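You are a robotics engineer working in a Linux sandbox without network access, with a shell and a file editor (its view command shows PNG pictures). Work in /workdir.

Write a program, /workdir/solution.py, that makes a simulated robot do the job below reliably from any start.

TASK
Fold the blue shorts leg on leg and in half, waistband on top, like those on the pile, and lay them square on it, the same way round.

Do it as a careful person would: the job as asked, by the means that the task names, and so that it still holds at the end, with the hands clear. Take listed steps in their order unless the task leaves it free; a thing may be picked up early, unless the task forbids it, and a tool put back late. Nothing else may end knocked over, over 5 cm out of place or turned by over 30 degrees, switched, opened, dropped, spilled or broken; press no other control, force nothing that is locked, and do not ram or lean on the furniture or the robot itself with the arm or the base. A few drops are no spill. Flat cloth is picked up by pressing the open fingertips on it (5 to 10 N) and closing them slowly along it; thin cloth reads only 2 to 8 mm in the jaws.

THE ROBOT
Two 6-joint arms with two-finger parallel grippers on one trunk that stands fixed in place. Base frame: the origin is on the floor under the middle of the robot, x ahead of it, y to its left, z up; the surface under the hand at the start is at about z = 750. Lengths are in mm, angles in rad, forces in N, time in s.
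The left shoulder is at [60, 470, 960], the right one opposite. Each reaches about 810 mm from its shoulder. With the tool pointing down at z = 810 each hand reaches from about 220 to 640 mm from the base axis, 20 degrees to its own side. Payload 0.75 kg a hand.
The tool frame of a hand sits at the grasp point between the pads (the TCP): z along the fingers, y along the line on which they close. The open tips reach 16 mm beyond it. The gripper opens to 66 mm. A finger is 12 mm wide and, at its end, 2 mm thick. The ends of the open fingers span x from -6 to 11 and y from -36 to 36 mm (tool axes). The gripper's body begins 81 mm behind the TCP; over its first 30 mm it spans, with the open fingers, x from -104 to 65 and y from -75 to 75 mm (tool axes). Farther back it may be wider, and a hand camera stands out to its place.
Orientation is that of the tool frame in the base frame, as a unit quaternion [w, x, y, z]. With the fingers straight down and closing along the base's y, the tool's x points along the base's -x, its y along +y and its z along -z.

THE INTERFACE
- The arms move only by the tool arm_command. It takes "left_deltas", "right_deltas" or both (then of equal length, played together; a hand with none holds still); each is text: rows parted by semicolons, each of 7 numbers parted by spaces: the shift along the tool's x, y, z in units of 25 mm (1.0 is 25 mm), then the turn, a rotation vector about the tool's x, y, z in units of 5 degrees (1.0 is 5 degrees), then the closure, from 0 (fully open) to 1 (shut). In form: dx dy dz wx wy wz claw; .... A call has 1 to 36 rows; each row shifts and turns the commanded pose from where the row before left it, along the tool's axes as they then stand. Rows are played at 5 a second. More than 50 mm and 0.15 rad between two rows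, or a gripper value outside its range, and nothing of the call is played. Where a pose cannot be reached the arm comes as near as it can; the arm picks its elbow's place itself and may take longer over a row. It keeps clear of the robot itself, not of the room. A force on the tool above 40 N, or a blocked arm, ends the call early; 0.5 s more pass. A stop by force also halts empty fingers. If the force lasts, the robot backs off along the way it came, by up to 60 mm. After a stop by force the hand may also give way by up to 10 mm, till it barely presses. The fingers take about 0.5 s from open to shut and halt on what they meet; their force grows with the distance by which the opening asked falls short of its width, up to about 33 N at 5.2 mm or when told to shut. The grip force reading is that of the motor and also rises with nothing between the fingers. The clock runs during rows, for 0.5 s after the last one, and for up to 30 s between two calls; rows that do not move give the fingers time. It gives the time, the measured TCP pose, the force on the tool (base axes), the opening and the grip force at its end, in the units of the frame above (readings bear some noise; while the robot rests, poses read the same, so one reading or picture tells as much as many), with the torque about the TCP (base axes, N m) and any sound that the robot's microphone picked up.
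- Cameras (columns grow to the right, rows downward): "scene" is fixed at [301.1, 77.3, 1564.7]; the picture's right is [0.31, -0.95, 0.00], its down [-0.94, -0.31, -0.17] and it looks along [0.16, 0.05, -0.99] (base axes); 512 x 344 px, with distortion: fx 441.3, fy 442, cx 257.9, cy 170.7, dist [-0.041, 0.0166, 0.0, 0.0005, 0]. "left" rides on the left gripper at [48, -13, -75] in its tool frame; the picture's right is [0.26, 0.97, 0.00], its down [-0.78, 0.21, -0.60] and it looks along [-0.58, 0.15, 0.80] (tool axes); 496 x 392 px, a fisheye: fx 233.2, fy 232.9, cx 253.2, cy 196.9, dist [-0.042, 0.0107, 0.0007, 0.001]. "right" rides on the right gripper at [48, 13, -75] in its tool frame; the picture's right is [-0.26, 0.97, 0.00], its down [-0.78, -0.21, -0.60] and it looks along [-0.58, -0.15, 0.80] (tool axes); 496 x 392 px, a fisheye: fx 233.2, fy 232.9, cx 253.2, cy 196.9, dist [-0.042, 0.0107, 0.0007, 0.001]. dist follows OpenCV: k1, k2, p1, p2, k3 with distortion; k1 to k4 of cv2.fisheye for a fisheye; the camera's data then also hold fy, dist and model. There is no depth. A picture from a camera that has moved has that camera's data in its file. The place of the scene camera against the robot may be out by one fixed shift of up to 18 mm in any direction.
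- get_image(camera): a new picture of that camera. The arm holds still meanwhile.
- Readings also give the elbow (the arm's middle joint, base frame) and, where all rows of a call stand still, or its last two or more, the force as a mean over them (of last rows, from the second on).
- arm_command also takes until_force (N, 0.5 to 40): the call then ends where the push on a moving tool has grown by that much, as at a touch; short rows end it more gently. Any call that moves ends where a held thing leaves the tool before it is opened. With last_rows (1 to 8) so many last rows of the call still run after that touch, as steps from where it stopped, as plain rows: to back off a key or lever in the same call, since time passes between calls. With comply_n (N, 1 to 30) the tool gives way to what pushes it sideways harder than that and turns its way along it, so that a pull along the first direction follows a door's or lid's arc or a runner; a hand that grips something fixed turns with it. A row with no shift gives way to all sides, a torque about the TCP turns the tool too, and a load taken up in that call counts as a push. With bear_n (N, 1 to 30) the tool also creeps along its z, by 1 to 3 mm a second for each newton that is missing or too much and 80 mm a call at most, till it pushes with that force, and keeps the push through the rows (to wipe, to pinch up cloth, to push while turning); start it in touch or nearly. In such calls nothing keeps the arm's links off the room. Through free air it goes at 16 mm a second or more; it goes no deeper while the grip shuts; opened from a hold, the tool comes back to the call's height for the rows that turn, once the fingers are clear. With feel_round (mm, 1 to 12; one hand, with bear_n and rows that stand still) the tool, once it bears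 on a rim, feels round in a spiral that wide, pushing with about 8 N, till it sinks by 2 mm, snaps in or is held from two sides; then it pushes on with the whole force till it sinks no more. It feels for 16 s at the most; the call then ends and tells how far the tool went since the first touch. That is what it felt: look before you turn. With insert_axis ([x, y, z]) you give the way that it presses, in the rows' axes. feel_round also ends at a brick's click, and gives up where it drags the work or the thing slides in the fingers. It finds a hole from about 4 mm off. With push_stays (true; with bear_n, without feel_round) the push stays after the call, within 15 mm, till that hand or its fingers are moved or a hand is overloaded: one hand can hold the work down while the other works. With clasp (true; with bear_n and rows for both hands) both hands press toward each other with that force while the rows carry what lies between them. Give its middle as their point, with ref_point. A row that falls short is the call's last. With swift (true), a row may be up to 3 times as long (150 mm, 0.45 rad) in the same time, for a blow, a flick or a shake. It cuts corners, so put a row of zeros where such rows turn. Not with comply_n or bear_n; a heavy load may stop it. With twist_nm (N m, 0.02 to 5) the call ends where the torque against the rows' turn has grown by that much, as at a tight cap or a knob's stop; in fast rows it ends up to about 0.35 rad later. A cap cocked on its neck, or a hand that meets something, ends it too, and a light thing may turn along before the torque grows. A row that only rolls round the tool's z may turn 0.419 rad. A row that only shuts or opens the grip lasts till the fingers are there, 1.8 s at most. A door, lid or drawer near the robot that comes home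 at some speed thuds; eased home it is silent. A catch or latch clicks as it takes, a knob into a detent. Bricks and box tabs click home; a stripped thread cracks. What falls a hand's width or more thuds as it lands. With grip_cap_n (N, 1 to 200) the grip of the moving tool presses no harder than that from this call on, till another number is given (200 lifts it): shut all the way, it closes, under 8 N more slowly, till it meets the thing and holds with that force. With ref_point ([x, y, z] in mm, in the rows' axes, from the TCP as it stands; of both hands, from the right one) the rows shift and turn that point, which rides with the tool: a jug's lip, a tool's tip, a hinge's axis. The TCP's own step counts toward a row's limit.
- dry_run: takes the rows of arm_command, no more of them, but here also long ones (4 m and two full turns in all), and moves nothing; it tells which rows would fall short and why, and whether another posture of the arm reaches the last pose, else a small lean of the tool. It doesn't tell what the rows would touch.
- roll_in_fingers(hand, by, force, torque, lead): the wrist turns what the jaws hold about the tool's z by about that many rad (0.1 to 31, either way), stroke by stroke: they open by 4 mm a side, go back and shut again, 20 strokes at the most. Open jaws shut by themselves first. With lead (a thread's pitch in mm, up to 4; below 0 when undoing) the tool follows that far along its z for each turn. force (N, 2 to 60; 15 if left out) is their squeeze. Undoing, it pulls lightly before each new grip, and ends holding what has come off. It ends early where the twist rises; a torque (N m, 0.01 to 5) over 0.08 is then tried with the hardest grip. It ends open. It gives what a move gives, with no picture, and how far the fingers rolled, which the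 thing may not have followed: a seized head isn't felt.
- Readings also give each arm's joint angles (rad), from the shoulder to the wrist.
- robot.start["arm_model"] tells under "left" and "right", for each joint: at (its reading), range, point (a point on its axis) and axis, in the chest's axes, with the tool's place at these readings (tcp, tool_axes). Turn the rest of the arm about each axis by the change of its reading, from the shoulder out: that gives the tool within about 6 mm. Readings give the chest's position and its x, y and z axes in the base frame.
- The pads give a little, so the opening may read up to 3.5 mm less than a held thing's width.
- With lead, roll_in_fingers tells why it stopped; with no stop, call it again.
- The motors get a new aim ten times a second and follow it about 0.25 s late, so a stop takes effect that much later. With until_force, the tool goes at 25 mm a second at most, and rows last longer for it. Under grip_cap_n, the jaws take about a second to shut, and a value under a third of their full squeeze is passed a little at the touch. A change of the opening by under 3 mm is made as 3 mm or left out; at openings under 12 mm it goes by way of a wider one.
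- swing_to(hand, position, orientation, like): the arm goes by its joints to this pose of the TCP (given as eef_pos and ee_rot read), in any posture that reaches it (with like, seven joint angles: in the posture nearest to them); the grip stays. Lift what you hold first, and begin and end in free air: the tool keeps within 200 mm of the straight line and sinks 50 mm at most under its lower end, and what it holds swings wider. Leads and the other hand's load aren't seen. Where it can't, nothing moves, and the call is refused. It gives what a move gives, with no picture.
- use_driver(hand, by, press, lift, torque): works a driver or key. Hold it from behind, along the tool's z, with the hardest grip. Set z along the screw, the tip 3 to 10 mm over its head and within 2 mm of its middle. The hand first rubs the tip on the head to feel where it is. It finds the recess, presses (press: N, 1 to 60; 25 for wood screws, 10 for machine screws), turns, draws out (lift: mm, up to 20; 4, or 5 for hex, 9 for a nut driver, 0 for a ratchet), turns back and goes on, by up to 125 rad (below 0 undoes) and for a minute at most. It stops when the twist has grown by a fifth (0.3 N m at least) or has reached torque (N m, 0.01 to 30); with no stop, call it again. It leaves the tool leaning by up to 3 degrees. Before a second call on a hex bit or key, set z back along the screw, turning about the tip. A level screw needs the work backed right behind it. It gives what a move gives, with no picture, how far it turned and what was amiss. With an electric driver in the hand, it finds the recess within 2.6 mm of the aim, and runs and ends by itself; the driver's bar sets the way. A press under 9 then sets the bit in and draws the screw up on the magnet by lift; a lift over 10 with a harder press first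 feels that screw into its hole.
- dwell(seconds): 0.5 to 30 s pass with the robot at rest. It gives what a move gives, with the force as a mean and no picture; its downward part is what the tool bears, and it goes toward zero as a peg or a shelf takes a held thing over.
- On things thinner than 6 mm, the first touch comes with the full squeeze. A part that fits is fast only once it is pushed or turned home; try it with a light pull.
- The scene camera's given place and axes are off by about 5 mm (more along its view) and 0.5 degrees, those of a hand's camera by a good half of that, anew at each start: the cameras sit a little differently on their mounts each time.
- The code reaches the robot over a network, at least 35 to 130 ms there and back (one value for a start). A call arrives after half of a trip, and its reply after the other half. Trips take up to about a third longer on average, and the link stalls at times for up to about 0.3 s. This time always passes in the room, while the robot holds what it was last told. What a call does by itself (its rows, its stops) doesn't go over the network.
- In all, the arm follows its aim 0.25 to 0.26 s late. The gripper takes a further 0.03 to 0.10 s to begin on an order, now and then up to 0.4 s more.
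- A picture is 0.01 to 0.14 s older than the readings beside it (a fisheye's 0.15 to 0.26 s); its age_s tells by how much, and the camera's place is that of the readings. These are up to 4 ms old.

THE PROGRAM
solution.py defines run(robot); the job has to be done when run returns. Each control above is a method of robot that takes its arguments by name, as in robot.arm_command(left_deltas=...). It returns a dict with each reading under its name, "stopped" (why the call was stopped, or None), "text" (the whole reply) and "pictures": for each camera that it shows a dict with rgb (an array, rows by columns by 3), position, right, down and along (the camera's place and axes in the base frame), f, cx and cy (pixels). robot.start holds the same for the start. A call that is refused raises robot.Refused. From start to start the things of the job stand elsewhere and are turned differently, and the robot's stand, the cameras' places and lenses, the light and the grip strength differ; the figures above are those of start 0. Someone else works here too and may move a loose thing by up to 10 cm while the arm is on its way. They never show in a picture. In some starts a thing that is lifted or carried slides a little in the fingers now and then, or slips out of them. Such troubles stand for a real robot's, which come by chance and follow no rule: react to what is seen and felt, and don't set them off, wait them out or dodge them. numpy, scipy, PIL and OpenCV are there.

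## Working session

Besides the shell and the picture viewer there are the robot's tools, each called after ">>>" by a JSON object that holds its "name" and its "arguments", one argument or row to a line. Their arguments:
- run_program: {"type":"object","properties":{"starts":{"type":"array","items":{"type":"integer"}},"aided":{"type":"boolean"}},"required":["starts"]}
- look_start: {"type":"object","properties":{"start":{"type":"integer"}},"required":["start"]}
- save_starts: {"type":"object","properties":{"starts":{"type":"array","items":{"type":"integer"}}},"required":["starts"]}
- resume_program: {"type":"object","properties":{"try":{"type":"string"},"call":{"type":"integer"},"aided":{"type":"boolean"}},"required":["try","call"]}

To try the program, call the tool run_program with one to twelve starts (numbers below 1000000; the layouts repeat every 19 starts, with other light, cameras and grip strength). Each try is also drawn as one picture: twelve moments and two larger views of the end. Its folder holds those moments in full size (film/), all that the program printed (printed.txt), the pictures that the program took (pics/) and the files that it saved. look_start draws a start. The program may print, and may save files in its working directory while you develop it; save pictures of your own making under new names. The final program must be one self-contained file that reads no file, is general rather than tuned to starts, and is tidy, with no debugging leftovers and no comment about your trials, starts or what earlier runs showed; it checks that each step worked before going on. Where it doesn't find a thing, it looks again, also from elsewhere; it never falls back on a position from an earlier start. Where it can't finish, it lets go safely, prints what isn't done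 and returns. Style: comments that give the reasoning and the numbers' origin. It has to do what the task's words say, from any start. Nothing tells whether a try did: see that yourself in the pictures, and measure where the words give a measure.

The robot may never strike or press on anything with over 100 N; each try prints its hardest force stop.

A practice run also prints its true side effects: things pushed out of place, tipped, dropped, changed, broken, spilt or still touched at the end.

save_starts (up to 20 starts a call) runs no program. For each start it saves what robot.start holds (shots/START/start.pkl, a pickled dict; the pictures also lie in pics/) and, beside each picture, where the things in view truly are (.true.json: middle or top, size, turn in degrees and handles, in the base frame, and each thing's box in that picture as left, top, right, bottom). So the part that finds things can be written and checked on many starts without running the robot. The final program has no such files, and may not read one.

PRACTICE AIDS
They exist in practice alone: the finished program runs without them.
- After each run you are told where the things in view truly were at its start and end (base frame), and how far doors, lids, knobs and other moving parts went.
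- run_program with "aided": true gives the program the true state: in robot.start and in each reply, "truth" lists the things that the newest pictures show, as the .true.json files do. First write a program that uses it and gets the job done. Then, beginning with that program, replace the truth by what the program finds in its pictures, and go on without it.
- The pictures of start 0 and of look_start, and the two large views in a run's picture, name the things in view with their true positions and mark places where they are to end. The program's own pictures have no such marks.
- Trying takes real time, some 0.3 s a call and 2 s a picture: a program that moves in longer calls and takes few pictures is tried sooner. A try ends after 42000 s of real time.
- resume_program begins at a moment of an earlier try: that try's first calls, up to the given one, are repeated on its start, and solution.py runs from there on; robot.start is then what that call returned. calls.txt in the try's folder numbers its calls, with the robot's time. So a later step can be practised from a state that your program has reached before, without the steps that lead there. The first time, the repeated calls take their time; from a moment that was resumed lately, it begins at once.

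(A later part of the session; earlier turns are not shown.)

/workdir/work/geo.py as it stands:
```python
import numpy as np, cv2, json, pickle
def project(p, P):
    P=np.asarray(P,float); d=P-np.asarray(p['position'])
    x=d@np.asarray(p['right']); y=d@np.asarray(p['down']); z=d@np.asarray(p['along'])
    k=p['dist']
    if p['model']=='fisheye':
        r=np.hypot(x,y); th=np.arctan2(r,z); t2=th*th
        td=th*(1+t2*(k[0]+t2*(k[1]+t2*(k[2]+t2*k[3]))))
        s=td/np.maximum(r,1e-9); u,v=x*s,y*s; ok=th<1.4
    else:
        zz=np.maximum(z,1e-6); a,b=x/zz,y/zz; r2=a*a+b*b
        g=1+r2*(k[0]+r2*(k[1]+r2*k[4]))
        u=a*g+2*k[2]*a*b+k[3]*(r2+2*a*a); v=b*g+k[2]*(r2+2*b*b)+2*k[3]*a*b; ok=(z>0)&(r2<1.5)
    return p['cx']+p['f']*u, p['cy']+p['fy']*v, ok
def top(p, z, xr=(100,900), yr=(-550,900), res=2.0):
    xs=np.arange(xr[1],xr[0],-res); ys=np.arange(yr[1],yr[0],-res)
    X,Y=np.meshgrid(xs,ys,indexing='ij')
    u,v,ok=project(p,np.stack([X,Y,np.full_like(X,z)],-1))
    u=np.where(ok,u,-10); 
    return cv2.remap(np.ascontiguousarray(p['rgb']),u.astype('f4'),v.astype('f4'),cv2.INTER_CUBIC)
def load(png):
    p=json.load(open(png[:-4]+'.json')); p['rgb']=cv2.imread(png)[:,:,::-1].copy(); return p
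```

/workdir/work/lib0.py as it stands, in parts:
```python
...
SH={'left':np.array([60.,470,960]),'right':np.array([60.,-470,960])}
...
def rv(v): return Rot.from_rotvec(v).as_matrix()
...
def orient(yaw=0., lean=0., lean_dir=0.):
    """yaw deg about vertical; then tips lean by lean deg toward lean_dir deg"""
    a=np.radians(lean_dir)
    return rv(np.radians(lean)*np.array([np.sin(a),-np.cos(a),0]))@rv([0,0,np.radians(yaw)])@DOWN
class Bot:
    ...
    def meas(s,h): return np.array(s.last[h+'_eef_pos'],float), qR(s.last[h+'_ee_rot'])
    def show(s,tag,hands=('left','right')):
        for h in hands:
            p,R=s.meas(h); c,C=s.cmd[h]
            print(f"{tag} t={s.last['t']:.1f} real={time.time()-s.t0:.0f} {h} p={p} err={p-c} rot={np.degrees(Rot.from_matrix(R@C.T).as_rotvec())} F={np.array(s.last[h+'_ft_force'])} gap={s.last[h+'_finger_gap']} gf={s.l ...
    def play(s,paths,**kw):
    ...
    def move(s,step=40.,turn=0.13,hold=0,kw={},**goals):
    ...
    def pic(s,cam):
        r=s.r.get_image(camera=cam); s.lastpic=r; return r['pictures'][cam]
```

```bash
cd /workdir; ls -R runs/003_start8; cat runs/003_start8/calls.txt | cut -c1-200; grep -E "^(start|still|look|over|bear|pinch|lift|\[)" runs/003_start8/printed.txt | cut -c1-600; head -60 runs/003_start8/printed.txt | cut -c1-300
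```

```text
runs/003_start8:
calls.txt
film
film.png
pics
printed.txt
solution.py

runs/003_start8/film:
00_0s.png
01_5s.png
02_5s.png
03_10s.png
04_10s.png
05_19s.png
06_19s.png
07_21s.png
08_21s.png
09_22s.png
10_22s.png
11_22s.png

runs/003_start8/pics:
000_left.json
000_left.png
000_right.json
000_right.png
000_scene.json
000_scene.png
004_left.json
004_left.png
005_scene.json
005_scene.png
010_left.json
010_left.png
015_left.json
015_left.png
017_left.json
017_left.png
018_scene.json
018_scene.png
020_scene.json
020_scene.png
021_right.json
021_right.png
1 1.2 s arm_command
2 2.4 s arm_command
3 4.8 s arm_command
4 4.9 s get_image
5 5.0 s get_image
6 6.2 s arm_command
7 8.9 s arm_command
8 10.1 s arm_command
9 10.2 s get_image
10 13.1 s arm_command
11 14.3 s arm_command
12 19.1 s arm_command
13 19.2 s get_image
14 20.4 s arm_command
15 20.5 s get_image
16 20.6 s get_image
17 22.0 s arm_command
18 22.1 s get_image
19 22.2 s get_image
[{'name': 'blue shorts', 'centre': [431.0, 17.0, 753.0], 'corners': [[673.0, 215.0, 756.0], [194.0, 335.0, 756.0], [192.0, -299.0, 756.0], [671.0, -179.0, 760.0]], 'top_z': 767.0, 'own_corners': [[192.0, -299.0, 756.0], [194.0, 335.0, 756.0], [673.0, 215.0, 756.0], [671.0, -179.0, 760.0]], 'lies_open': 1.0, 'neck': [673.0, 16.0, 753.0]}]
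['Refused', '_answer', '_n', 'start']
start t=0.0 real=0 left p=[ 346.1  235.  1046.4] err=[0. 0. 0.] rot=[0. 0. 0.] F=[-0.1 -0.2 -0.3] gap=66.0 gf=0.0 stop=None
start t=0.0 real=0 right p=[341.2 -87.9 978.7] err=[0. 0. 0.] rot=[0. 0. 0.] F=[ 0.2 -0.4 -0.1] gap=66.0 gf=0.1 stop=None
still t=1.2 real=5 left p=[ 346.1  235.  1046.4] err=[0. 0. 0.] rot=[0. 0. 0.] F=[-0.1  0.3  0.1] gap=66.0 gf=0.0 stop=None
still t=2.4 real=11 left p=[ 346.   234.9 1046.4] err=[-0.1 -0.1  0. ] rot=[0. 0. 0.] F=[-0.1  1.8 -0.1] gap=66.0 gf=0.2 stop=None
look t=4.8 real=20 left p=[ 327.2  557.1 1044.9] err=[-2.8 -2.9 -5.1] rot=[-1.1 -0.2  0.4] F=[-7.7 -2.5 -3.7] gap=66.0 gf=0.0 stop=None
look t=4.8 real=20 right p=[ 331.3 -398.8 1049.3] err=[ 1.3  1.2 -0.7] rot=[ 0.6 -0.2  0. ] F=[6.7 2.8 3. ] gap=66.0 gf=0.0 stop=None
still t=6.2 real=30 left p=[ 328.1  557.5 1045.1] err=[-1.9 -2.5 -4.9] rot=[-1.  -0.2  0.1] F=[-7.2 -2.6 -3.1] gap=66.0 gf=0.1 stop=None
over t=8.9 real=43 left p=[298.6 270.8 822.3] err=[-1.4  0.8  2.3] rot=[0.  0.2 0. ] F=[-4.9  4.3  2.6] gap=66.0 gf=0.1 stop=None
over t=10.1 real=49 left p=[304.8 266.2 795.1] err=[ 4.8 -3.8  5.1] rot=[-0.6 -0.6  0. ] F=[1.6 0.  3. ] gap=66.0 gf=0.1 stop=None
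bear t=13.1 real=114 left p=[306.2 265.3 769. ] err=[  6.2  -4.7 -21. ] rot=[-0.6 -0.8  0. ] F=[-1.1  1.2 21. ] gap=66.0 gf=0.1 stop=None
still t=14.3 real=189 left p=[306.2 265.3 768.9] err=[  6.2  -4.7 -21.1] rot=[-0.6 -0.8  0. ] F=[-1.9  2.6 22.4] gap=66.0 gf=0.0 stop=None
pinch t=19.1 real=459 left p=[307.1 264.  768.9] err=[  7.1  -6.  -21.1] rot=[-1.  -1.1  0.1] F=[-0.1  1.3 10.3] gap=4.1 gf=29.3 stop=None
lift t=20.4 real=529 left p=[299.  269.8 865.7] err=[ -1.   -0.2 -34.3] rot=[ 0.2  0.5 -0. ] F=[-0.7 -0.5 -5.6] gap=4.0 gf=28.6 stop=None
lift t=22.0 real=606 left p=[300.8 203.2 968.2] err=[  0.8   3.2 -31.8] rot=[0.2 0.1 0.2] F=[-3.   5.4 -3.7] gap=4.0 gf=29.3 stop=None
[{'name': 'blue shorts', 'centre': [404.0, 40.0, 791.0], 'corners': [[576.0, 273.0, 757.0], [217.0, 245.0, 952.0], [198.0, -290.0, 753.0], [653.0, -114.0, 759.0]], 'top_z': 967.0, 'own_corners': [[198.0, -290.0, 753.0], [228.0, 240.0, 880.0], [576.0, 273.0, 757.0], [653.0, -114.0, 759.0]], 'lies_open': 0.79, 'neck': [626.0, 80.0, 753.0]}, {'name': 'folded beige shorts', 'centre': [365.0, 584.0, 774.0], 'size': [317.0, 278.0, 16.0], 'yaw': -82.0, 'tilt': 0, 'foot_top_z': [766.0, 782.0]}]
[{'name': 'blue shorts', 'centre': [431.0, 17.0, 753.0], 'corners': [[673.0, 215.0, 756.0], [194.0, 335.0, 756.0], [192.0, -299.0, 756.0], [671.0, -179.0, 760.0]], 'top_z': 767.0, 'own_corners': [[192.0, -299.0, 756.0], [194.0, 335.0, 756.0], [673.0, 215.0, 756.0], [671.0, -179.0, 760.0]], 'lies_ope
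['Refused', '_answer', '_n', 'start']
start t=0.0 real=0 left p=[ 346.1  235.  1046.4] err=[0. 0. 0.] rot=[0. 0. 0.] F=[-0.1 -0.2 -0.3] gap=66.0 gf=0.0 stop=None
start t=0.0 real=0 right p=[341.2 -87.9 978.7] err=[0. 0. 0.] rot=[0. 0. 0.] F=[ 0.2 -0.4 -0.1] gap=66.0 gf=0.1 stop=None
still t=1.2 real=5 left p=[ 346.1  235.  1046.4] err=[0. 0. 0.] rot=[0. 0. 0.] F=[-0.1  0.3  0.1] gap=66.0 gf=0.0 stop=None
still t=2.4 real=11 left p=[ 346.   234.9 1046.4] err=[-0.1 -0.1  0. ] rot=[0. 0. 0.] F=[-0.1  1.8 -0.1] gap=66.0 gf=0.2 stop=None
t: 2.4
left_eef_pos: [346.0, 234.9, 1046.4]
left_ee_rot: [-0.009, 0.002, 1.0, 0.007]
left_ft_force: [-0.1, 1.8, -0.1]
left_mean force: [0.05, 0.37, -0.4]
left_ft_torque: [-0.07, -0.06, -0.06]
left_finger_gap: 66.0
left_finger_force: 0.2
left_joint angles: [0.688, 0.051, 0.0, 1.553, 0.0, 1.559, 0.684]
left_elbow: [117.9, 421.9, 1257.1]
right_eef_pos: [341.8, -87.6, 978.7]
right_ee_rot: [-0.005, -0.003, 1.0, -0.01]
right_ft_force: [2.4, 2.9, 0.2]
right_mean force: [1.56, 1.67, 1.31]
right_ft_torque: [-0.04, 0.15, 0.02]
right_finger_gap: 66.0
right_finger_force: 0.0
right_joint angles: [0.937, 0.436, 0.0, 1.23, -0.002, 1.497, 0.93]
right_elbow: [166.9, -324.1, 1206.9]
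left joints allow a turn about the tool's z of: [3.665, -2.269]
chest position: [0.0, 0.0, 960.0]
chest axes: [[1.0, 0.0, 0.0], [0.0, 1.0, 0.0], [0.0, 0.0, 1.0]] dict_keys(['stopped', 'text', 't', 'left_eef_pos', 'left_ee_rot', 'left_ft_force', 'left_mean force', 'left_ft_torque', 'left_finger_gap', 'left_finger_force', 'left_joint angles', 'left_elbow', 'right_eef_pos', 'right_ee_rot', 'right_f
look t=4.8 real=20 left p=[ 327.2  557.1 1044.9] err=[-2.8 -2.9 -5.1] rot=[-1.1 -0.2  0.4] F=[-7.7 -2.5 -3.7] gap=66.0 gf=0.0 stop=None
look t=4.8 real=20 right p=[ 331.3 -398.8 1049.3] err=[ 1.3  1.2 -0.7] rot=[ 0.6 -0.2  0. ] F=[6.7 2.8 3. ] gap=66.0 gf=0.0 stop=None
taken [{'name': 'blue shorts', 'centre': [431.0, 17.0, 753.0], 'corners': [[673.0, 215.0, 756.0], [194.0, 335.0, 756.0], [192.0, -299.0, 756.0], [671.0, -179.0, 760.0]], 'top_z': 767.0, 'own_corners': [[192.0, -299.0, 756.0], [194.0, 335.0, 756.0], [673.0, 215.0, 756.0], [671.0, -179.0, 760.0]], 'li
still t=6.2 real=30 left p=[ 328.1  557.5 1045.1] err=[-1.9 -2.5 -4.9] rot=[-1.  -0.2  0.1] F=[-7.2 -2.6 -3.1] gap=66.0 gf=0.1 stop=None
over t=8.9 real=43 left p=[298.6 270.8 822.3] err=[-1.4  0.8  2.3] rot=[0.  0.2 0. ] F=[-4.9  4.3  2.6] gap=66.0 gf=0.1 stop=None
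over t=10.1 real=49 left p=[304.8 266.2 795.1] err=[ 4.8 -3.8  5.1] rot=[-0.6 -0.6  0. ] F=[1.6 0.  3. ] gap=66.0 gf=0.1 stop=None
bear t=13.1 real=114 left p=[306.2 265.3 769. ] err=[  6.2  -4.7 -21. ] rot=[-0.6 -0.8  0. ] F=[-1.1  1.2 21. ] gap=66.0 gf=0.1 stop=None
t: 13.1
left_eef_pos: [306.2, 265.3, 769.0]
left_ee_rot: [0.007, 0.0, 1.0, -0.005]
left_ft_force: [-1.1, 1.2, 21.0]
left_mean force: [1.02, -0.12, 6.0]
left_ft_torque: [0.85, 0.34, 0.07]
left_finger_gap: 66.0
left_finger_force: 0.1
left_joint angles: [0.693, 0.342, 0.0, 2.238, 0.0, 0.545, 0.693]
left_elbow: [181.0, 370.0, 1223.0]
right_eef_pos: [330.1, -399.5, 1048.7]
right_ee_rot: [0.0, -0.001, 1.0, 0.005]
right_ft_force: [5.4, 2.1, 1.4]
right_mean force: [5.01, 2.35, 1.67]
right_ft_torque: [-0.05, -0.13, -0.08]
right_finger_gap: 66.0
right_finger_force: 0.0
right_joint angles: [0.248, -0.264, 0.0, 1.89, 0.01, 1.513, 0.244]
right_elbow: [40.0, -474.9, 1265.0]
left joints allow a turn about the tool's z of: [3.665, -2.269]
chest position: [-0.2, -0.1, 960.0]
chest axes: [[1.0, 0.0, 0.0003], [0.0, 1.0, 0.0001], [-0.0003, -0.0001, 1.0]]
still t=14.3 real=189 left p=[306.2 265.3 768.9] err=[  6.2  -4.7 -21.1] rot=[-0.6 -0.8  0. ] F=[-1.9  2.6 22.4] gap=66.0 gf=0.0 stop=None
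pinch t=19.1 real=459 left p=[307.1 264.  768.9] err=[  7.1  -6.  -21.1] rot=[-1.  -1.1  0.1] F=[-0.1  1.3 10.3] gap=4.1 gf=29.3 stop=None
t: 19.1
```

View /workdir/runs/003_start8/film.png

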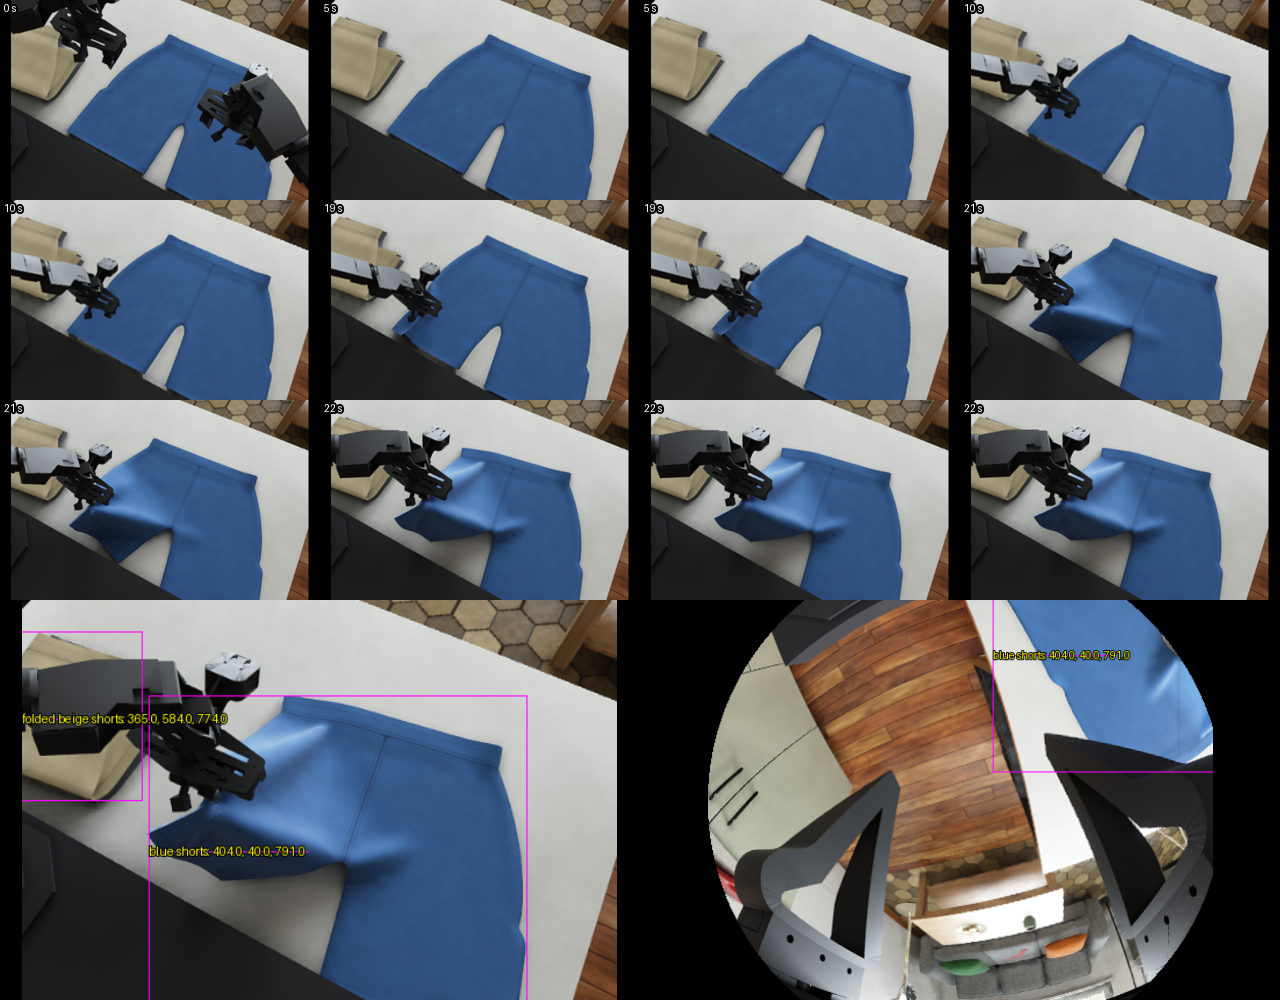

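```bash
cd /workdir; cat > work/mont.py <<'EOF'
import sys,cv2,numpy as np
def mont(files,out,cols=3,w=500,h=380):
    ims=[]
    for f in files:
        im=cv2.imread(f); s=min(w/im.shape[1],h/im.shape[0]); im=cv2.resize(im,None,fx=s,fy=s,interpolation=cv2.INTER_AREA if s<1 else cv2.INTER_CUBIC)
        c=np.zeros((h,w,3),'u1'); c[:im.shape[0],:im.shape[1]]=im
        t=f.split('/'); cv2.putText(c,(t[-3] if len(t)>2 else '')+' '+t[-1][:-4],(4,14),0,0.45,(0,255,255),1); ims.append(c)
    while len(ims)%cols: ims.append(np.zeros((h,w,3),'u1'))
    cv2.imwrite(out,np.vstack([np.hstack(ims[i:i+cols]) for i in range(0,len(ims),cols)]))
if __name__=='__main__':
    cols=int(sys.argv[1]); w=int(sys.argv[2]); mont(sys.argv[3:],'/workdir/work/v.png',cols,w,int(w*0.76))
EOF
P=runs/003_start8/pics; python3 work/mont.py 3 500 $P/004_left.png $P/005_scene.png $P/010_left.png $P/015_left.png $P/017_left.png $P/020_scene.png; python3 -c "import mujoco; print(mujoco.__version__)"; python3 -c "import numba" 
```

```text
3.10.0Traceback (most recent call last):
  File "<string>", line 1, in <module>
    import numba
ModuleNotFoundError: No module named 'numba'
```

View /workdir/work/v.png

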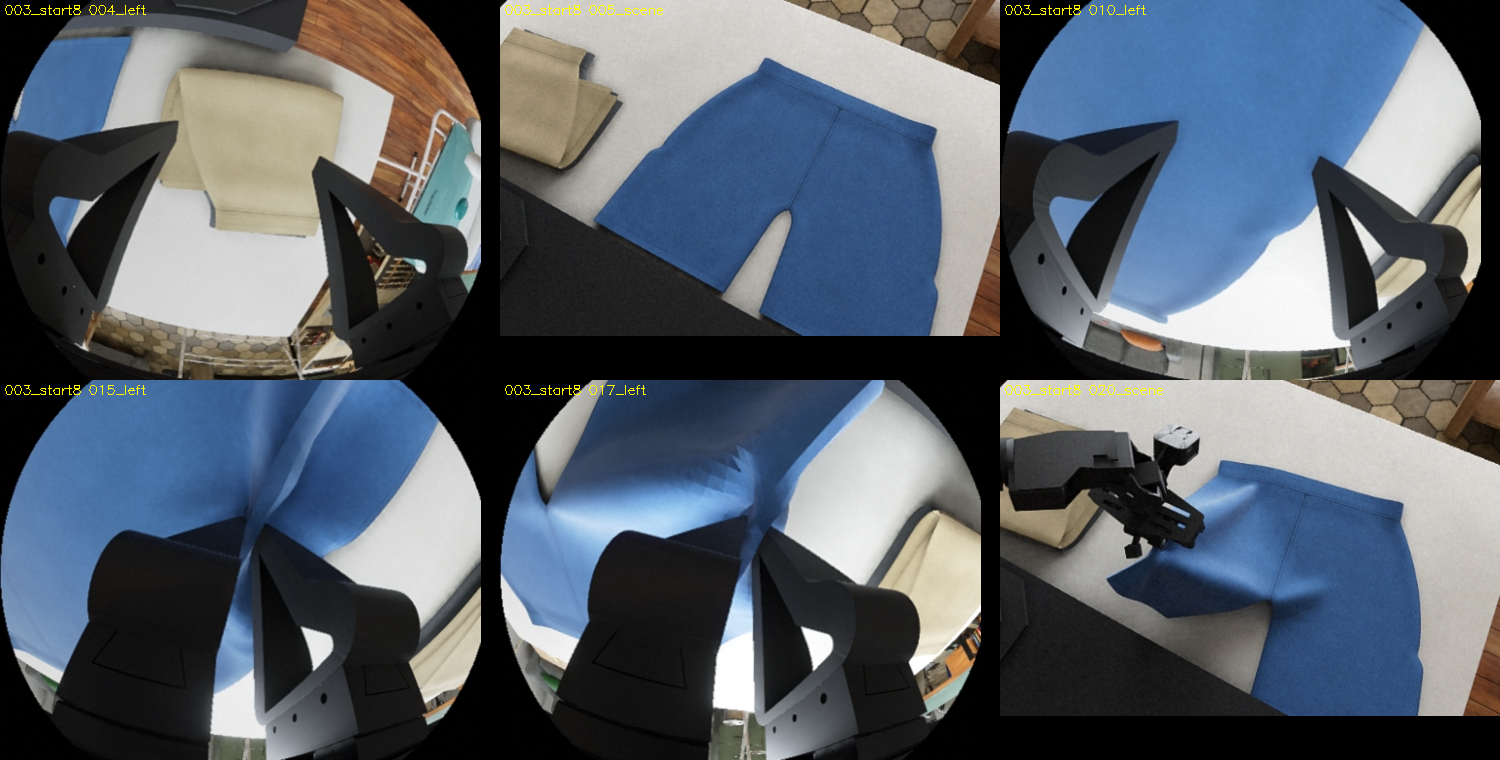

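```bash
cd /workdir; cat >> work/lib0.py <<'EOF'
    def sync(s,*hands):
        for h in hands: s.cmd[h]=(s.meas(h)[0],s.cmd[h][1])
    def press(s,hands,n=4,force=6):
        s.play({h:[(*s.cmd[h],s.claw[h])]*n for h in hands},bear_n=force)
    def pinch(s,hands,n0=4,n=4,force=6):
        s.play({h:[(*s.cmd[h],s.claw[h])]*n0+[(*s.cmd[h],s.claw[h]+(1-s.claw[h])*k/n) for k in range(1,n+1)] for h in hands},bear_n=force)
        for h in hands: s.cmd[h]=(s.meas(h)[0]-[0,0,6],s.cmd[h][1])
    def via(s,h,pts,step=45.,turn=0.14,**kw):
        s.play({h:s.path(h,pts,step,turn)},**kw)
    def path(s,h,pts,step=45.,turn=0.14):
        p,R=s.cmd[h]; c=s.claw[h]; out=[]
        for g in pts:
            q=np.asarray(g[0],float); Q=R if g[1] is None else g[1]; c1=g[2] if len(g)>2 else c
            w=Rot.from_matrix(R.T@Q).as_rotvec(); n=max(1,int(np.ceil(np.linalg.norm(q-p)/step)),int(np.ceil(np.linalg.norm(w)/turn)))
            out+=[(p+(q-p)*k/n,R@rv(w*k/n),c+(c1-c)*k/n) for k in range(1,n+1)]; p,R,c=q,Q,c1
        return out
    def snap(s,tag,cams=('scene','right')):
        for c in cams: s.pic(c)
        for t in s.lastpic.get('truth') or []:
            if 'own_corners' in t: print('   ',tag,'own',t['own_corners'],'neck',t['neck'],'top',t['top_z'],'open',t['lies_open'])
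def blue(tr): return [t for t in tr if 'own_corners' in t][0]
def frame(tr):
    c=np.array(blue(tr)['own_corners'])[:,:2]; o=(c[0]+c[1])/2; v=(c[1]-c[0]); v/=np.linalg.norm(v); u=np.array([v[1],-v[0]])
    return (lambda a,b,z: np.array([*(o+a*u+b*v),z])), np.degrees(np.arctan2(u[1],u[0]))
def camlook(h,campos,target):
    """tool pose whose hand camera stands at campos and looks (between the fingers, a bit above) at target"""
    d=np.asarray(target,float)-campos; yaw=np.degrees(np.arctan2(d[1],d[0])); el=np.degrees(np.arctan2(np.hypot(d[0],d[1]),-d[2]))
    R=orient(yaw,el-15,yaw); return np.asarray(campos)-R@[48,13 if h=='right' else -13,-75],R
def lean_for(h,p,dirdeg,lim=590):
    for a in range(0,80,2):
        w=p-200*orient(0,a,dirdeg)[:,2]
        if np.linalg.norm(w-SH[h])<lim: return a
    return None
def radial(h,p,yaw,lim=590):
    d=p-SH[h]; dd=np.degrees(np.arctan2(d[1],d[0])); a=lean_for(h,p,dd,lim); return orient(yaw,78 if a is None else a,dd)
EOF
cat > work/e2.py <<'EOF'
def run(robot):
    b=Bot(robot); tr=robot.start['truth']; G,yaw=frame(tr); cy=blue(tr)['centre'][1]
    print(robot.dry_run(left_deltas='-30 0 0 0 0 0 0')['text'])
    if cy in (64,56):
        u=250 if cy==64 else 320
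        p=G(u,0,778); a=lean_for('left',p,yaw); print('lean',a); R=orient(yaw,a,yaw)
        b.move(left=(p+[0,0,40],R),right=camlook('right',np.array([250,-330,1050.]),[480,80,850])); b.move(left=(p,R)); b.show('over')
        b.pinch(['left']); b.show('pinch',['left']); b.snap('pinch',('scene','right','left'))
        b.move(left=(p+[0,60,180],R)); b.show('lift',['left']); b.snap('lift')
        b.move(left=(p+[0,100,340],R)); b.show('lift',['left']); b.snap('lift',('scene','right','left'))
        b.via('left',[(p+[0,170,250],None),(p+[0,240,160],None)]); b.snap('lay')
        b.via('left',[(p+[0,300,80],None),(p+[0,350,20],None)]); b.snap('lay',('scene','right','left'))
        q=b.cmd['left'][0]
        b.via('left',[(q,None,0.5),(q+[0,20,80],None),([300,500,1000],None)]); b.snap('end',('scene','right','left'))
    elif cy==135:
        p=G(220,262,778); R=orient(yaw)
        b.move(left=(p+[0,0,40],R),right=camlook('right',np.array([230,-380,1050.]),[480,80,850])); b.move(left=(p,R)); b.show('over')
        b.pinch(['left']); b.show('pinch',['left']); b.snap('pinch',('scene','right','left'))
        P=lambda v,z:(G(220,v,z),radial('left',G(220,v,z),yaw))
        b.via('left',[P(230,870),P(150,960)]); b.show('lift',['left']); b.snap('lift')
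        b.via('left',[P(70,1000),P(0,1010)]); b.show('lift',['left']); b.snap('lift',('scene','right','left'))
        b.via('left',[P(-80,980),P(-160,920)]); b.snap('lay')
        b.via('left',[P(-220,850),P(-260,800)]); b.show('lay',['left']); b.snap('lay',('scene','right','left'))
        q=b.cmd['left'][0]
        b.via('left',[(q,None,0.6),(q+[0,0,100],None),([300,400,1000],orient())]); b.snap('end',('scene','right','left'))
    else:
        C=G(240,0,776); r=190
        def at(h,ang,C=C):
            p=C+r*np.array([np.cos(np.radians(ang)),np.sin(np.radians(ang)),0]); return p
        pl,pr=at('left',135),at('right',-45)
        Rl,Rr=orient(20),radial('right',pr,45)
        b.move(left=(pl+[0,0,40],Rl,1),right=(pr+[0,0,40],Rr,1)); b.move(left=(pl,Rl),right=(pr,Rr)); b.show('over')
        b.press(['left','right'],4,4); b.show('press'); b.snap('press',('scene',))
        for k0 in (0,1):
            paths={'left':[],'right':[]}
            for k in range(1,7):
                a=(k0*6+k)*7.5
                paths['left'].append((at('left',135-a),radial('left',at('left',135-a),20-a),1))
                paths['right'].append((at('right',-45-a),radial('right',at('right',-45-a),45-a),1))
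            b.play(paths); b.show('turn'); b.snap('turn',('scene',))
        b.via('left',[(b.cmd['left'][0]+[0,0,60],None)])
        b.move(left=([300,450,1050],orient()),right=([300,-400,1050],orient())); b.snap('end',('scene','right','left'))
EOF
cat work/lib0.py work/e2.py > solution.py
```

```text
(no output)
```

>>> {"name": "run_program", "arguments": {
  "starts": [2,7,3,15],
  "aided": true
}}

```text
start 2: the program ran to its end; ended at 22 s after 25 calls; force stops 0; side effects: none; picture: runs/004_start2/film.png
truly, at the start (base frame, mm): blue shorts middle [462.0, 64.0, 753.0], its own corners (two of the hem, then the upper outer ends) [[215.0, -246.0, 756.0], [233.0, 388.0, 756.0], [709.0, 256.0, 757.0], [698.0, -137.0, 760.0]], the middle of its top edge [704.0, 57.0, 753.0], 100% lying open; folded beige shorts middle [424.0, 645.0, 774.0], turned -88.0 degrees; folded grey shorts middle [417.0, 631.0, 758.0], turned -91.0 degrees
truly, at the end (base frame, mm): blue shorts middle [453.0, 245.0, 773.0], its own corners (two of the hem, then the upper outer ends) [[315.0, 155.0, 761.0], [297.0, 290.0, 753.0], [602.0, 270.0, 752.0], [542.0, 139.0, 787.0]], the middle of its top edge [539.0, 237.0, 773.0], 28% lying open; folded beige shorts middle [424.0, 645.0, 774.0], turned -88.0 degrees; folded grey shorts middle [417.0, 631.0, 758.0], turned -91.0 degrees
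left hand would fall short: row 1 (row 1: the arm is stretched; short by 554.0 mm and 0.0 rad; no clear posture reaches the last pose from here)
lean 0
over t=3.8 real=14 left p=[477.2  64.  782.3] err=[3.3 0.1 4.3] rot=[ 0.3 -0.3 -0.1] F=[ 0.8 -0.8  2.1] gap=65.9 gf=0.0 stop=None
over t=3.8 real=14 right p=[ 306.  -260.2 1042.9] err=[ 1.3 -1.2  1.3] rot=[ 0.6 -0.2  0. ] F=[5.1 2.9 1.9] gap=65.9 gf=0.0 stop=None
pinch t=11.6 real=215 left p=[478.5  61.6 770.9] err=[0. 0. 6.] rot=[-0.1 -0.9 -0.2] F=[-7.5  7.3  7.6] gap=8.2 gf=10.6 stop=None
    pinch own [[224.0, -234.0, 763.0], [238.0, 379.0, 763.0], [705.0, 253.0, 760.0], [689.0, -131.0, 764.0]] neck [704.0, 58.0, 752.0] top 769.0 open 0.97
lift t=13.5 real=281 left p=[468.5 126.4 937.3] err=[ -5.4   2.5 -20.7] rot=[1.6 1.  0.1] F=[ 0.9 -2.6 -6.3] gap=2.1 gf=33.3 stop=None
    lift own [[236.0, -77.0, 766.0], [231.0, 356.0, 761.0], [674.0, 199.0, 789.0], [629.0, -28.0, 776.0]] neck [604.0, 137.0, 761.0] top 931.0 open 0.69
lift t=15.0 real=313 left p=[ 470.2  153.9 1071.3] err=[ -3.7 -10.  -46.7] rot=[ 0.5 -0.  -0.1] F=[-7.5  4.  -3.6] gap=2.1 gf=32.9 stop=None
    lift own [[356.0, 69.0, 762.0], [288.0, 243.0, 756.0], [599.0, 192.0, 799.0], [536.0, 82.0, 802.0]] neck [516.0, 126.0, 852.0] top 1064.0 open 0.21
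    lay own [[360.0, 60.0, 762.0], [295.0, 255.0, 758.0], [594.0, 265.0, 753.0], [543.0, 78.0, 758.0]] neck [530.0, 196.0, 771.0] top 884.0 open 0.26
    lay own [[314.0, 154.0, 761.0], [300.0, 290.0, 754.0], [600.0, 266.0, 752.0], [539.0, 141.0, 792.0]] neck [535.0, 221.0, 771.0] top 823.0 open 0.26
    end own [[315.0, 155.0, 761.0], [297.0, 290.0, 753.0], [602.0, 270.0, 752.0], [542.0, 139.0, 787.0]] neck [539.0, 237.0, 773.0] top 818.0 open 0.28

start 7: the program ran to its end; ended at 24 s after 25 calls; force stops 0; side effects: none; picture: runs/004_start7/film.png
truly, at the start (base frame, mm): blue shorts middle [452.0, 56.0, 753.0], its own corners (two of the hem, then the upper outer ends) [[226.0, -270.0, 756.0], [203.0, 364.0, 756.0], [686.0, 263.0, 756.0], [700.0, -130.0, 760.0]], the middle of its top edge [694.0, 65.0, 753.0], 100% lying open
truly, at the end (base frame, mm): blue shorts middle [519.0, 251.0, 765.0], its own corners (two of the hem, then the upper outer ends) [[459.0, -32.0, 755.0], [370.0, 295.0, 755.0], [648.0, 291.0, 751.0], [574.0, 224.0, 760.0]], the middle of its top edge [675.0, 378.0, 784.0], 38% lying open; folded beige shorts middle [403.0, 601.0, 774.0], turned -67.0 degrees; folded grey shorts middle [392.0, 602.0, 758.0], turned -69.0 degrees
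left hand would fall short: row 1 (row 1: joint 3, 5 at its end (1 is at the shoulder); short by 571.0 mm and 0.0 rad; no clear posture reaches the last pose from here)
lean 16
over t=3.7 real=15 left p=[538.7  58.7 782.7] err=[4.4 0.1 4.7] rot=[-0.2  0.   0.1] F=[ 3.  -1.6  3.2] gap=66.0 gf=0.1 stop=None
over t=3.7 real=15 right p=[ 304.7 -258.4 1041.8] err=[-0.   0.6  0.2] rot=[0.8 0.4 0.3] F=[3.9 3.8 1.6] gap=66.0 gf=0.1 stop=None
pinch t=12.0 real=244 left p=[545.   54.6 771.8] err=[0. 0. 6.] rot=[-0.8 -1.2 -0.1] F=[ 1.4 -2.4  9.7] gap=7.8 gf=5.9 stop=None
    pinch own [[233.0, -264.0, 758.0], [226.0, 356.0, 755.0], [680.0, 245.0, 756.0], [695.0, -125.0, 764.0]] neck [695.0, 57.0, 752.0] top 772.0 open 0.96
lift t=14.1 real=311 left p=[527.  119.8 932.2] err=[ -7.3   1.2 -25.8] rot=[0.9 1.5 0. ] F=[ 6.4 -7.  -3.9] gap=3.7 gf=28.8 stop=None
    lift own [[309.0, -188.0, 758.0], [240.0, 339.0, 755.0], [669.0, 156.0, 752.0], [659.0, 101.0, 760.0]] neck [566.0, 58.0, 820.0] top 932.0 open 0.66
lift t=15.8 real=352 left p=[ 527.5  150.5 1065.3] err=[ -6.8  -8.1 -52.7] rot=[ 0.4  0.9 -0.1] F=[-8.   5.5 -5.1] gap=3.7 gf=29.0 stop=None
    lift own [[401.0, -61.0, 756.0], [372.0, 294.0, 755.0], [625.0, 163.0, 851.0], [565.0, 156.0, 820.0]] neck [532.0, 116.0, 943.0] top 1067.0 open 0.29
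    lay own [[403.0, -60.0, 755.0], [374.0, 292.0, 756.0], [645.0, 288.0, 752.0], [588.0, 204.0, 755.0]] neck [599.0, 214.0, 794.0] top 885.0 open 0.34
    lay own [[459.0, -32.0, 755.0], [370.0, 295.0, 755.0], [647.0, 291.0, 751.0], [573.0, 226.0, 762.0]] neck [681.0, 369.0, 780.0] top 802.0 open 0.37
    end own [[459.0, -32.0, 755.0], [370.0, 295.0, 755.0], [648.0, 291.0, 751.0], [574.0, 224.0, 760.0]] neck [675.0, 378.0, 784.0] top 804.0 open 0.38

start 3: the program ran to its end; ended at 20 s after 25 calls; force stops 0; side effects: none; picture: runs/004_start3/film.png
truly, at the start (base frame, mm): blue shorts middle [498.0, 135.0, 753.0], its own corners (two of the hem, then the upper outer ends) [[277.0, -194.0, 756.0], [244.0, 439.0, 756.0], [729.0, 346.0, 757.0], [749.0, -47.0, 760.0]], the middle of its top edge [739.0, 147.0, 753.0], 100% lying open; folded beige shorts middle [504.0, 669.0, 774.0], turned -72.0 degrees; folded grey shorts middle [497.0, 667.0, 758.0], turned -74.0 degrees
truly, at the end (base frame, mm): blue shorts middle [498.0, 135.0, 752.0], its own corners (two of the hem, then the upper outer ends) [[277.0, -195.0, 755.0], [244.0, 440.0, 754.0], [729.0, 346.0, 755.0], [749.0, -48.0, 759.0]], the middle of its top edge [739.0, 148.0, 753.0], 100% lying open; folded beige shorts middle [504.0, 669.0, 774.0], turned -72.0 degrees; folded grey shorts middle [497.0, 667.0, 758.0], turned -74.0 degrees
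left hand would fall short: row 1 (row 1: the arm is stretched; short by 578.0 mm and 0.0 rad; no clear posture reaches the last pose from here)
over t=4.0 real=15 left p=[470.2 392.6 783.7] err=[ 3.6 -3.   5.7] rot=[-0.2 -0.8 -0.1] F=[ 1.9 -0.9  2.6] gap=66.0 gf=0.1 stop=None
over t=4.0 real=15 right p=[ 282.1 -306.9 1044.8] err=[-1.8  1.2 -0.1] rot=[0.9 0.1 0. ] F=[5.1 3.4 3. ] gap=66.0 gf=0.0 stop=None
pinch t=6.8 real=86 left p=[471.3 391.9 767.4] err=[0. 0. 6.] rot=[-0.4 -1.  -0.1] F=[-3.8  1.  14.4] gap=0.0 gf=21.2 stop=None
    pinch own [[277.0, -195.0, 755.0], [245.0, 440.0, 754.0], [729.0, 346.0, 755.0], [749.0, -48.0, 759.0]] neck [739.0, 147.0, 753.0] top 767.0 open 1.0
lift t=9.1 real=134 left p=[465.5 287.1 948.7] err=[ -6.9   3.3 -11.3] rot=[ 0.2  0.6 -0.1] F=[-3.9  2.5 -3.3] gap=0.0 gf=21.4 stop=None
    lift own [[277.0, -195.0, 755.0], [244.0, 440.0, 754.0], [729.0, 346.0, 755.0], [749.0, -48.0, 759.0]] neck [739.0, 148.0, 753.0] top 766.0 open 1.0
lift t=11.0 real=144 left p=[ 477.3  138.6 1005.7] err=[-2.9  4.6 -4.3] rot=[ 0.4  0.2 -0.1] F=[-8.1  7.  -2.5] gap=0.0 gf=21.3 stop=None
    lift own [[277.0, -195.0, 755.0], [244.0, 440.0, 754.0], [729.0, 346.0, 755.0], [749.0, -48.0, 759.0]] neck [739.0, 148.0, 753.0] top 766.0 open 1.0
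    lay own [[277.0, -195.0, 755.0], [244.0, 440.0, 754.0], [729.0, 346.0, 755.0], [749.0, -48.0, 759.0]] neck [739.0, 148.0, 753.0] top 766.0 open 1.0
lay t=15.0 real=163 left p=[ 492.9 -118.   789.8] err=[ -0.8   7.7 -10.2] rot=[1.7 0.1 0.2] F=[-10.9  15.8   3.3] gap=0.0 gf=21.2 stop=None
    lay own [[277.0, -195.0, 755.0], [244.0, 440.0, 754.0], [729.0, 346.0, 755.0], [749.0, -48.0, 759.0]] neck [739.0, 148.0, 753.0] top 766.0 open 1.0
    end own [[277.0, -195.0, 755.0], [244.0, 440.0, 754.0], [729.0, 346.0, 755.0], [749.0, -48.0, 759.0]] neck [739.0, 148.0, 753.0] top 766.0 open 1.0

start 15: the program crashed; ended at 5 s after 6 calls; force stops 0; side effects: shorts is still touched; picture: runs/004_start15/film.png
truly, at the start (base frame, mm): blue shorts middle [432.0, 2.0, 753.0], its own corners (two of the hem, then the upper outer ends) [[207.0, -324.0, 756.0], [182.0, 310.0, 756.0], [666.0, 209.0, 757.0], [680.0, -184.0, 760.0]], the middle of its top edge [674.0, 11.0, 753.0], 100% lying open
truly, at the end (base frame, mm): blue shorts middle [432.0, 2.0, 752.0], its own corners (two of the hem, then the upper outer ends) [[207.0, -324.0, 755.0], [182.0, 310.0, 756.0], [666.0, 210.0, 756.0], [681.0, -184.0, 760.0]], the middle of its top edge [674.0, 11.0, 753.0], 100% lying open; folded grey shorts middle [417.0, 557.0, 758.0], turned -72.0 degrees; folded beige shorts middle [426.0, 557.0, 774.0], turned -69.0 degrees
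left hand would fall short: row 1 (row 1: the arm is stretched; short by 589.0 mm and 0.0 rad; no clear posture reaches the last pose from here)
over t=3.1 real=14 left p=[305.3 133.4 781. ] err=[ 5.3 -3.4  5. ] rot=[-0.5 -0.7 -0.1] F=[ 0.7 -0.3  3.4] gap=0.0 gf=22.7 stop=None
over t=3.1 real=14 right p=[ 568.6 -126.5  786. ] err=[-0.1  5.4 10. ] rot=[ 0.3 -0.2  0.1] F=[1.1 2.2 3.3] gap=0.0 gf=22.6 stop=None
press t=4.6 real=45 left p=[305.5 133.  772.4] err=[ 5.5 -3.8 -3.6] rot=[-0.5 -0.7 -0.1] F=[-0.6 -0.8  3.1] gap=0.0 gf=22.0 stop=None
press t=4.6 real=45 right p=[ 566.6 -127.5  770.8] err=[-2.1  4.4 -5.2] rot=[-0.1  0.3  0.2] F=[-14.8 -10.8   3.9] gap=0.0 gf=22.4 stop=None
    press own [[207.0, -324.0, 755.0], [182.0, 310.0, 756.0], [666.0, 210.0, 756.0], [681.0, -184.0, 760.0]] neck [674.0, 11.0, 753.0] top 767.0 open 1.0
Traceback (most recent call last):
  File "solution.py", line 122, in run
    b.play(paths); b.show('turn'); b.snap('turn',('scene',))
    ~~~~~~^^^^^^^
  File "solution.py", line 32, in play
    s.last=s.r.arm_command(**args,**kw)
           ~~~~~~~~~~~~~~~^^^^^^^^^^^^^
Refused: row 1 steps farther than a row can; nothing moved
```

```bash
cd /workdir; ls -la --time-style=full-iso runs/004_*/printed.txt runs/004_*/film.png; cat runs/004_start2/calls.txt | head -8; python3 work/mont.py 4 420 $(ls runs/004_start2/pics/*.png | tail -n +4)
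```

```text
-rw-r--r-- 1 agent agent  766950 1970-01-01 00:00:00.000000000 +0000 runs/004_start15/film.png
-rw-r--r-- 1 agent agent    1582 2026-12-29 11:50:45.810727710 +0000 runs/004_start15/printed.txt
-rw-r--r-- 1 agent agent 1020377 1970-01-01 00:00:00.000000000 +0000 runs/004_start2/film.png
-rw-r--r-- 1 agent agent    1736 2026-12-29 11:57:49.678708675 +0000 runs/004_start2/printed.txt
-rw-r--r-- 1 agent agent 1060641 1970-01-01 00:00:00.000000000 +0000 runs/004_start3/film.png
-rw-r--r-- 1 agent agent    1868 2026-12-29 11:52:57.706721787 +0000 runs/004_start3/printed.txt
-rw-r--r-- 1 agent agent 1021123 1970-01-01 00:00:00.000000000 +0000 runs/004_start7/film.png
-rw-r--r-- 1 agent agent    1761 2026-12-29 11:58:26.006707043 +0000 runs/004_start7/printed.txt
1 0.1 s dry_run
2 3.0 s arm_command
3 3.8 s arm_command
4 11.6 s arm_command
5 11.6 s get_image
6 11.7 s get_image
7 11.7 s get_image
8 13.5 s arm_command
```

View /workdir/work/v.png

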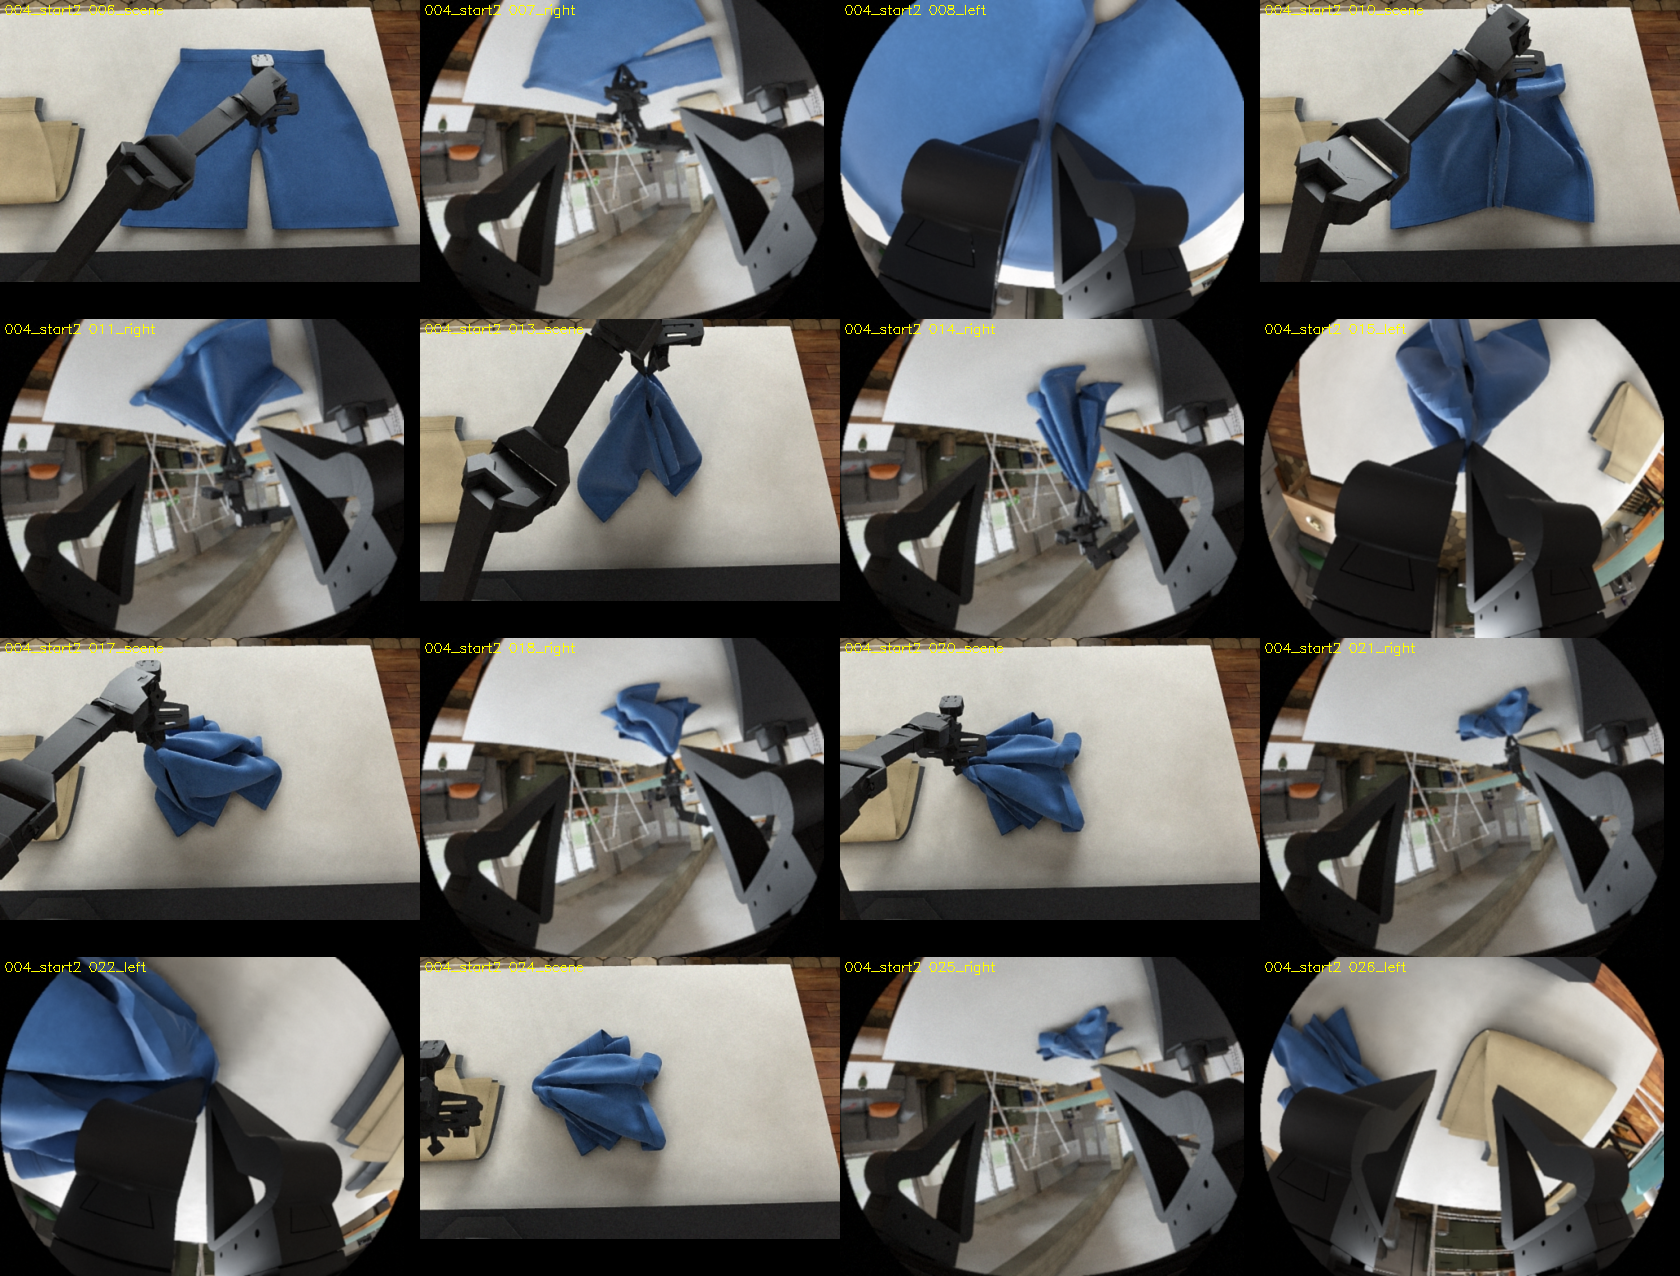

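```bash
cd /workdir; python3 work/mont.py 3 500 runs/004_start3/pics/00[678]*.png runs/004_start7/pics/00[678]*.png; cd work; python3 -c "
from geo import *
import json
p=load('../runs/003_start8/pics/005_scene.png'); im=top(p,754,(150,720),(-360,380),1.0)
for x in range(200,720,50): cv2.line(im,(0,720-x),(8,720-x),(255,0,0)); cv2.putText(im,str(x),(10,724-x),0,0.35,(255,0,0))
for y in range(-350,380,50): cv2.line(im,(380-y,0),(380-y,8),(255,0,0)); cv2.putText(im,str(y),(370-y,20),0,0.35,(255,0,0))
cv2.imwrite('v2.png',im[:,:,::-1])
f=im.astype(float); m=(f[...,2]-f[...,0])>0.25*f.sum(-1)/3+5
for x in range(195,690,15):
    r=m[720-x]; e=np.flatnonzero(np.diff(r.astype(int))); print(x-193,[int(380-k-17) for k in e])
"
```

```text
2 []
17 [322, 38, -29, -126]
32 [321, 36, -28, -154]
47 [319, 35, -27, -183]
62 [318, 34, -25, -212]
77 [316, 32, -24, -241]
92 [315, 30, -23, -271]
107 [313, 29, -21, -300]
122 [312, 27, -20, -306]
137 [310, 26, -18, -304]
152 [309, 24, -16, -303]
167 [307, 22, -14, -301]
182 [304, 19, -11, -299]
197 [295, 10, -2, -289]
212 [290, -283]
227 [289, -282]
242 [287, -281]
257 [284, -278]
272 [281, -274]
287 [277, -271]
302 [273, -266]
317 [268, -261]
332 [263, -256]
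347 [257, -250]
362 [251, -244]
377 [245, -238]
392 [238, -230]
407 [229, -222]
422 [222, -215]
437 [213, -206]
452 [204, -198]
467 [204, -195]
482 [204, -194]
```

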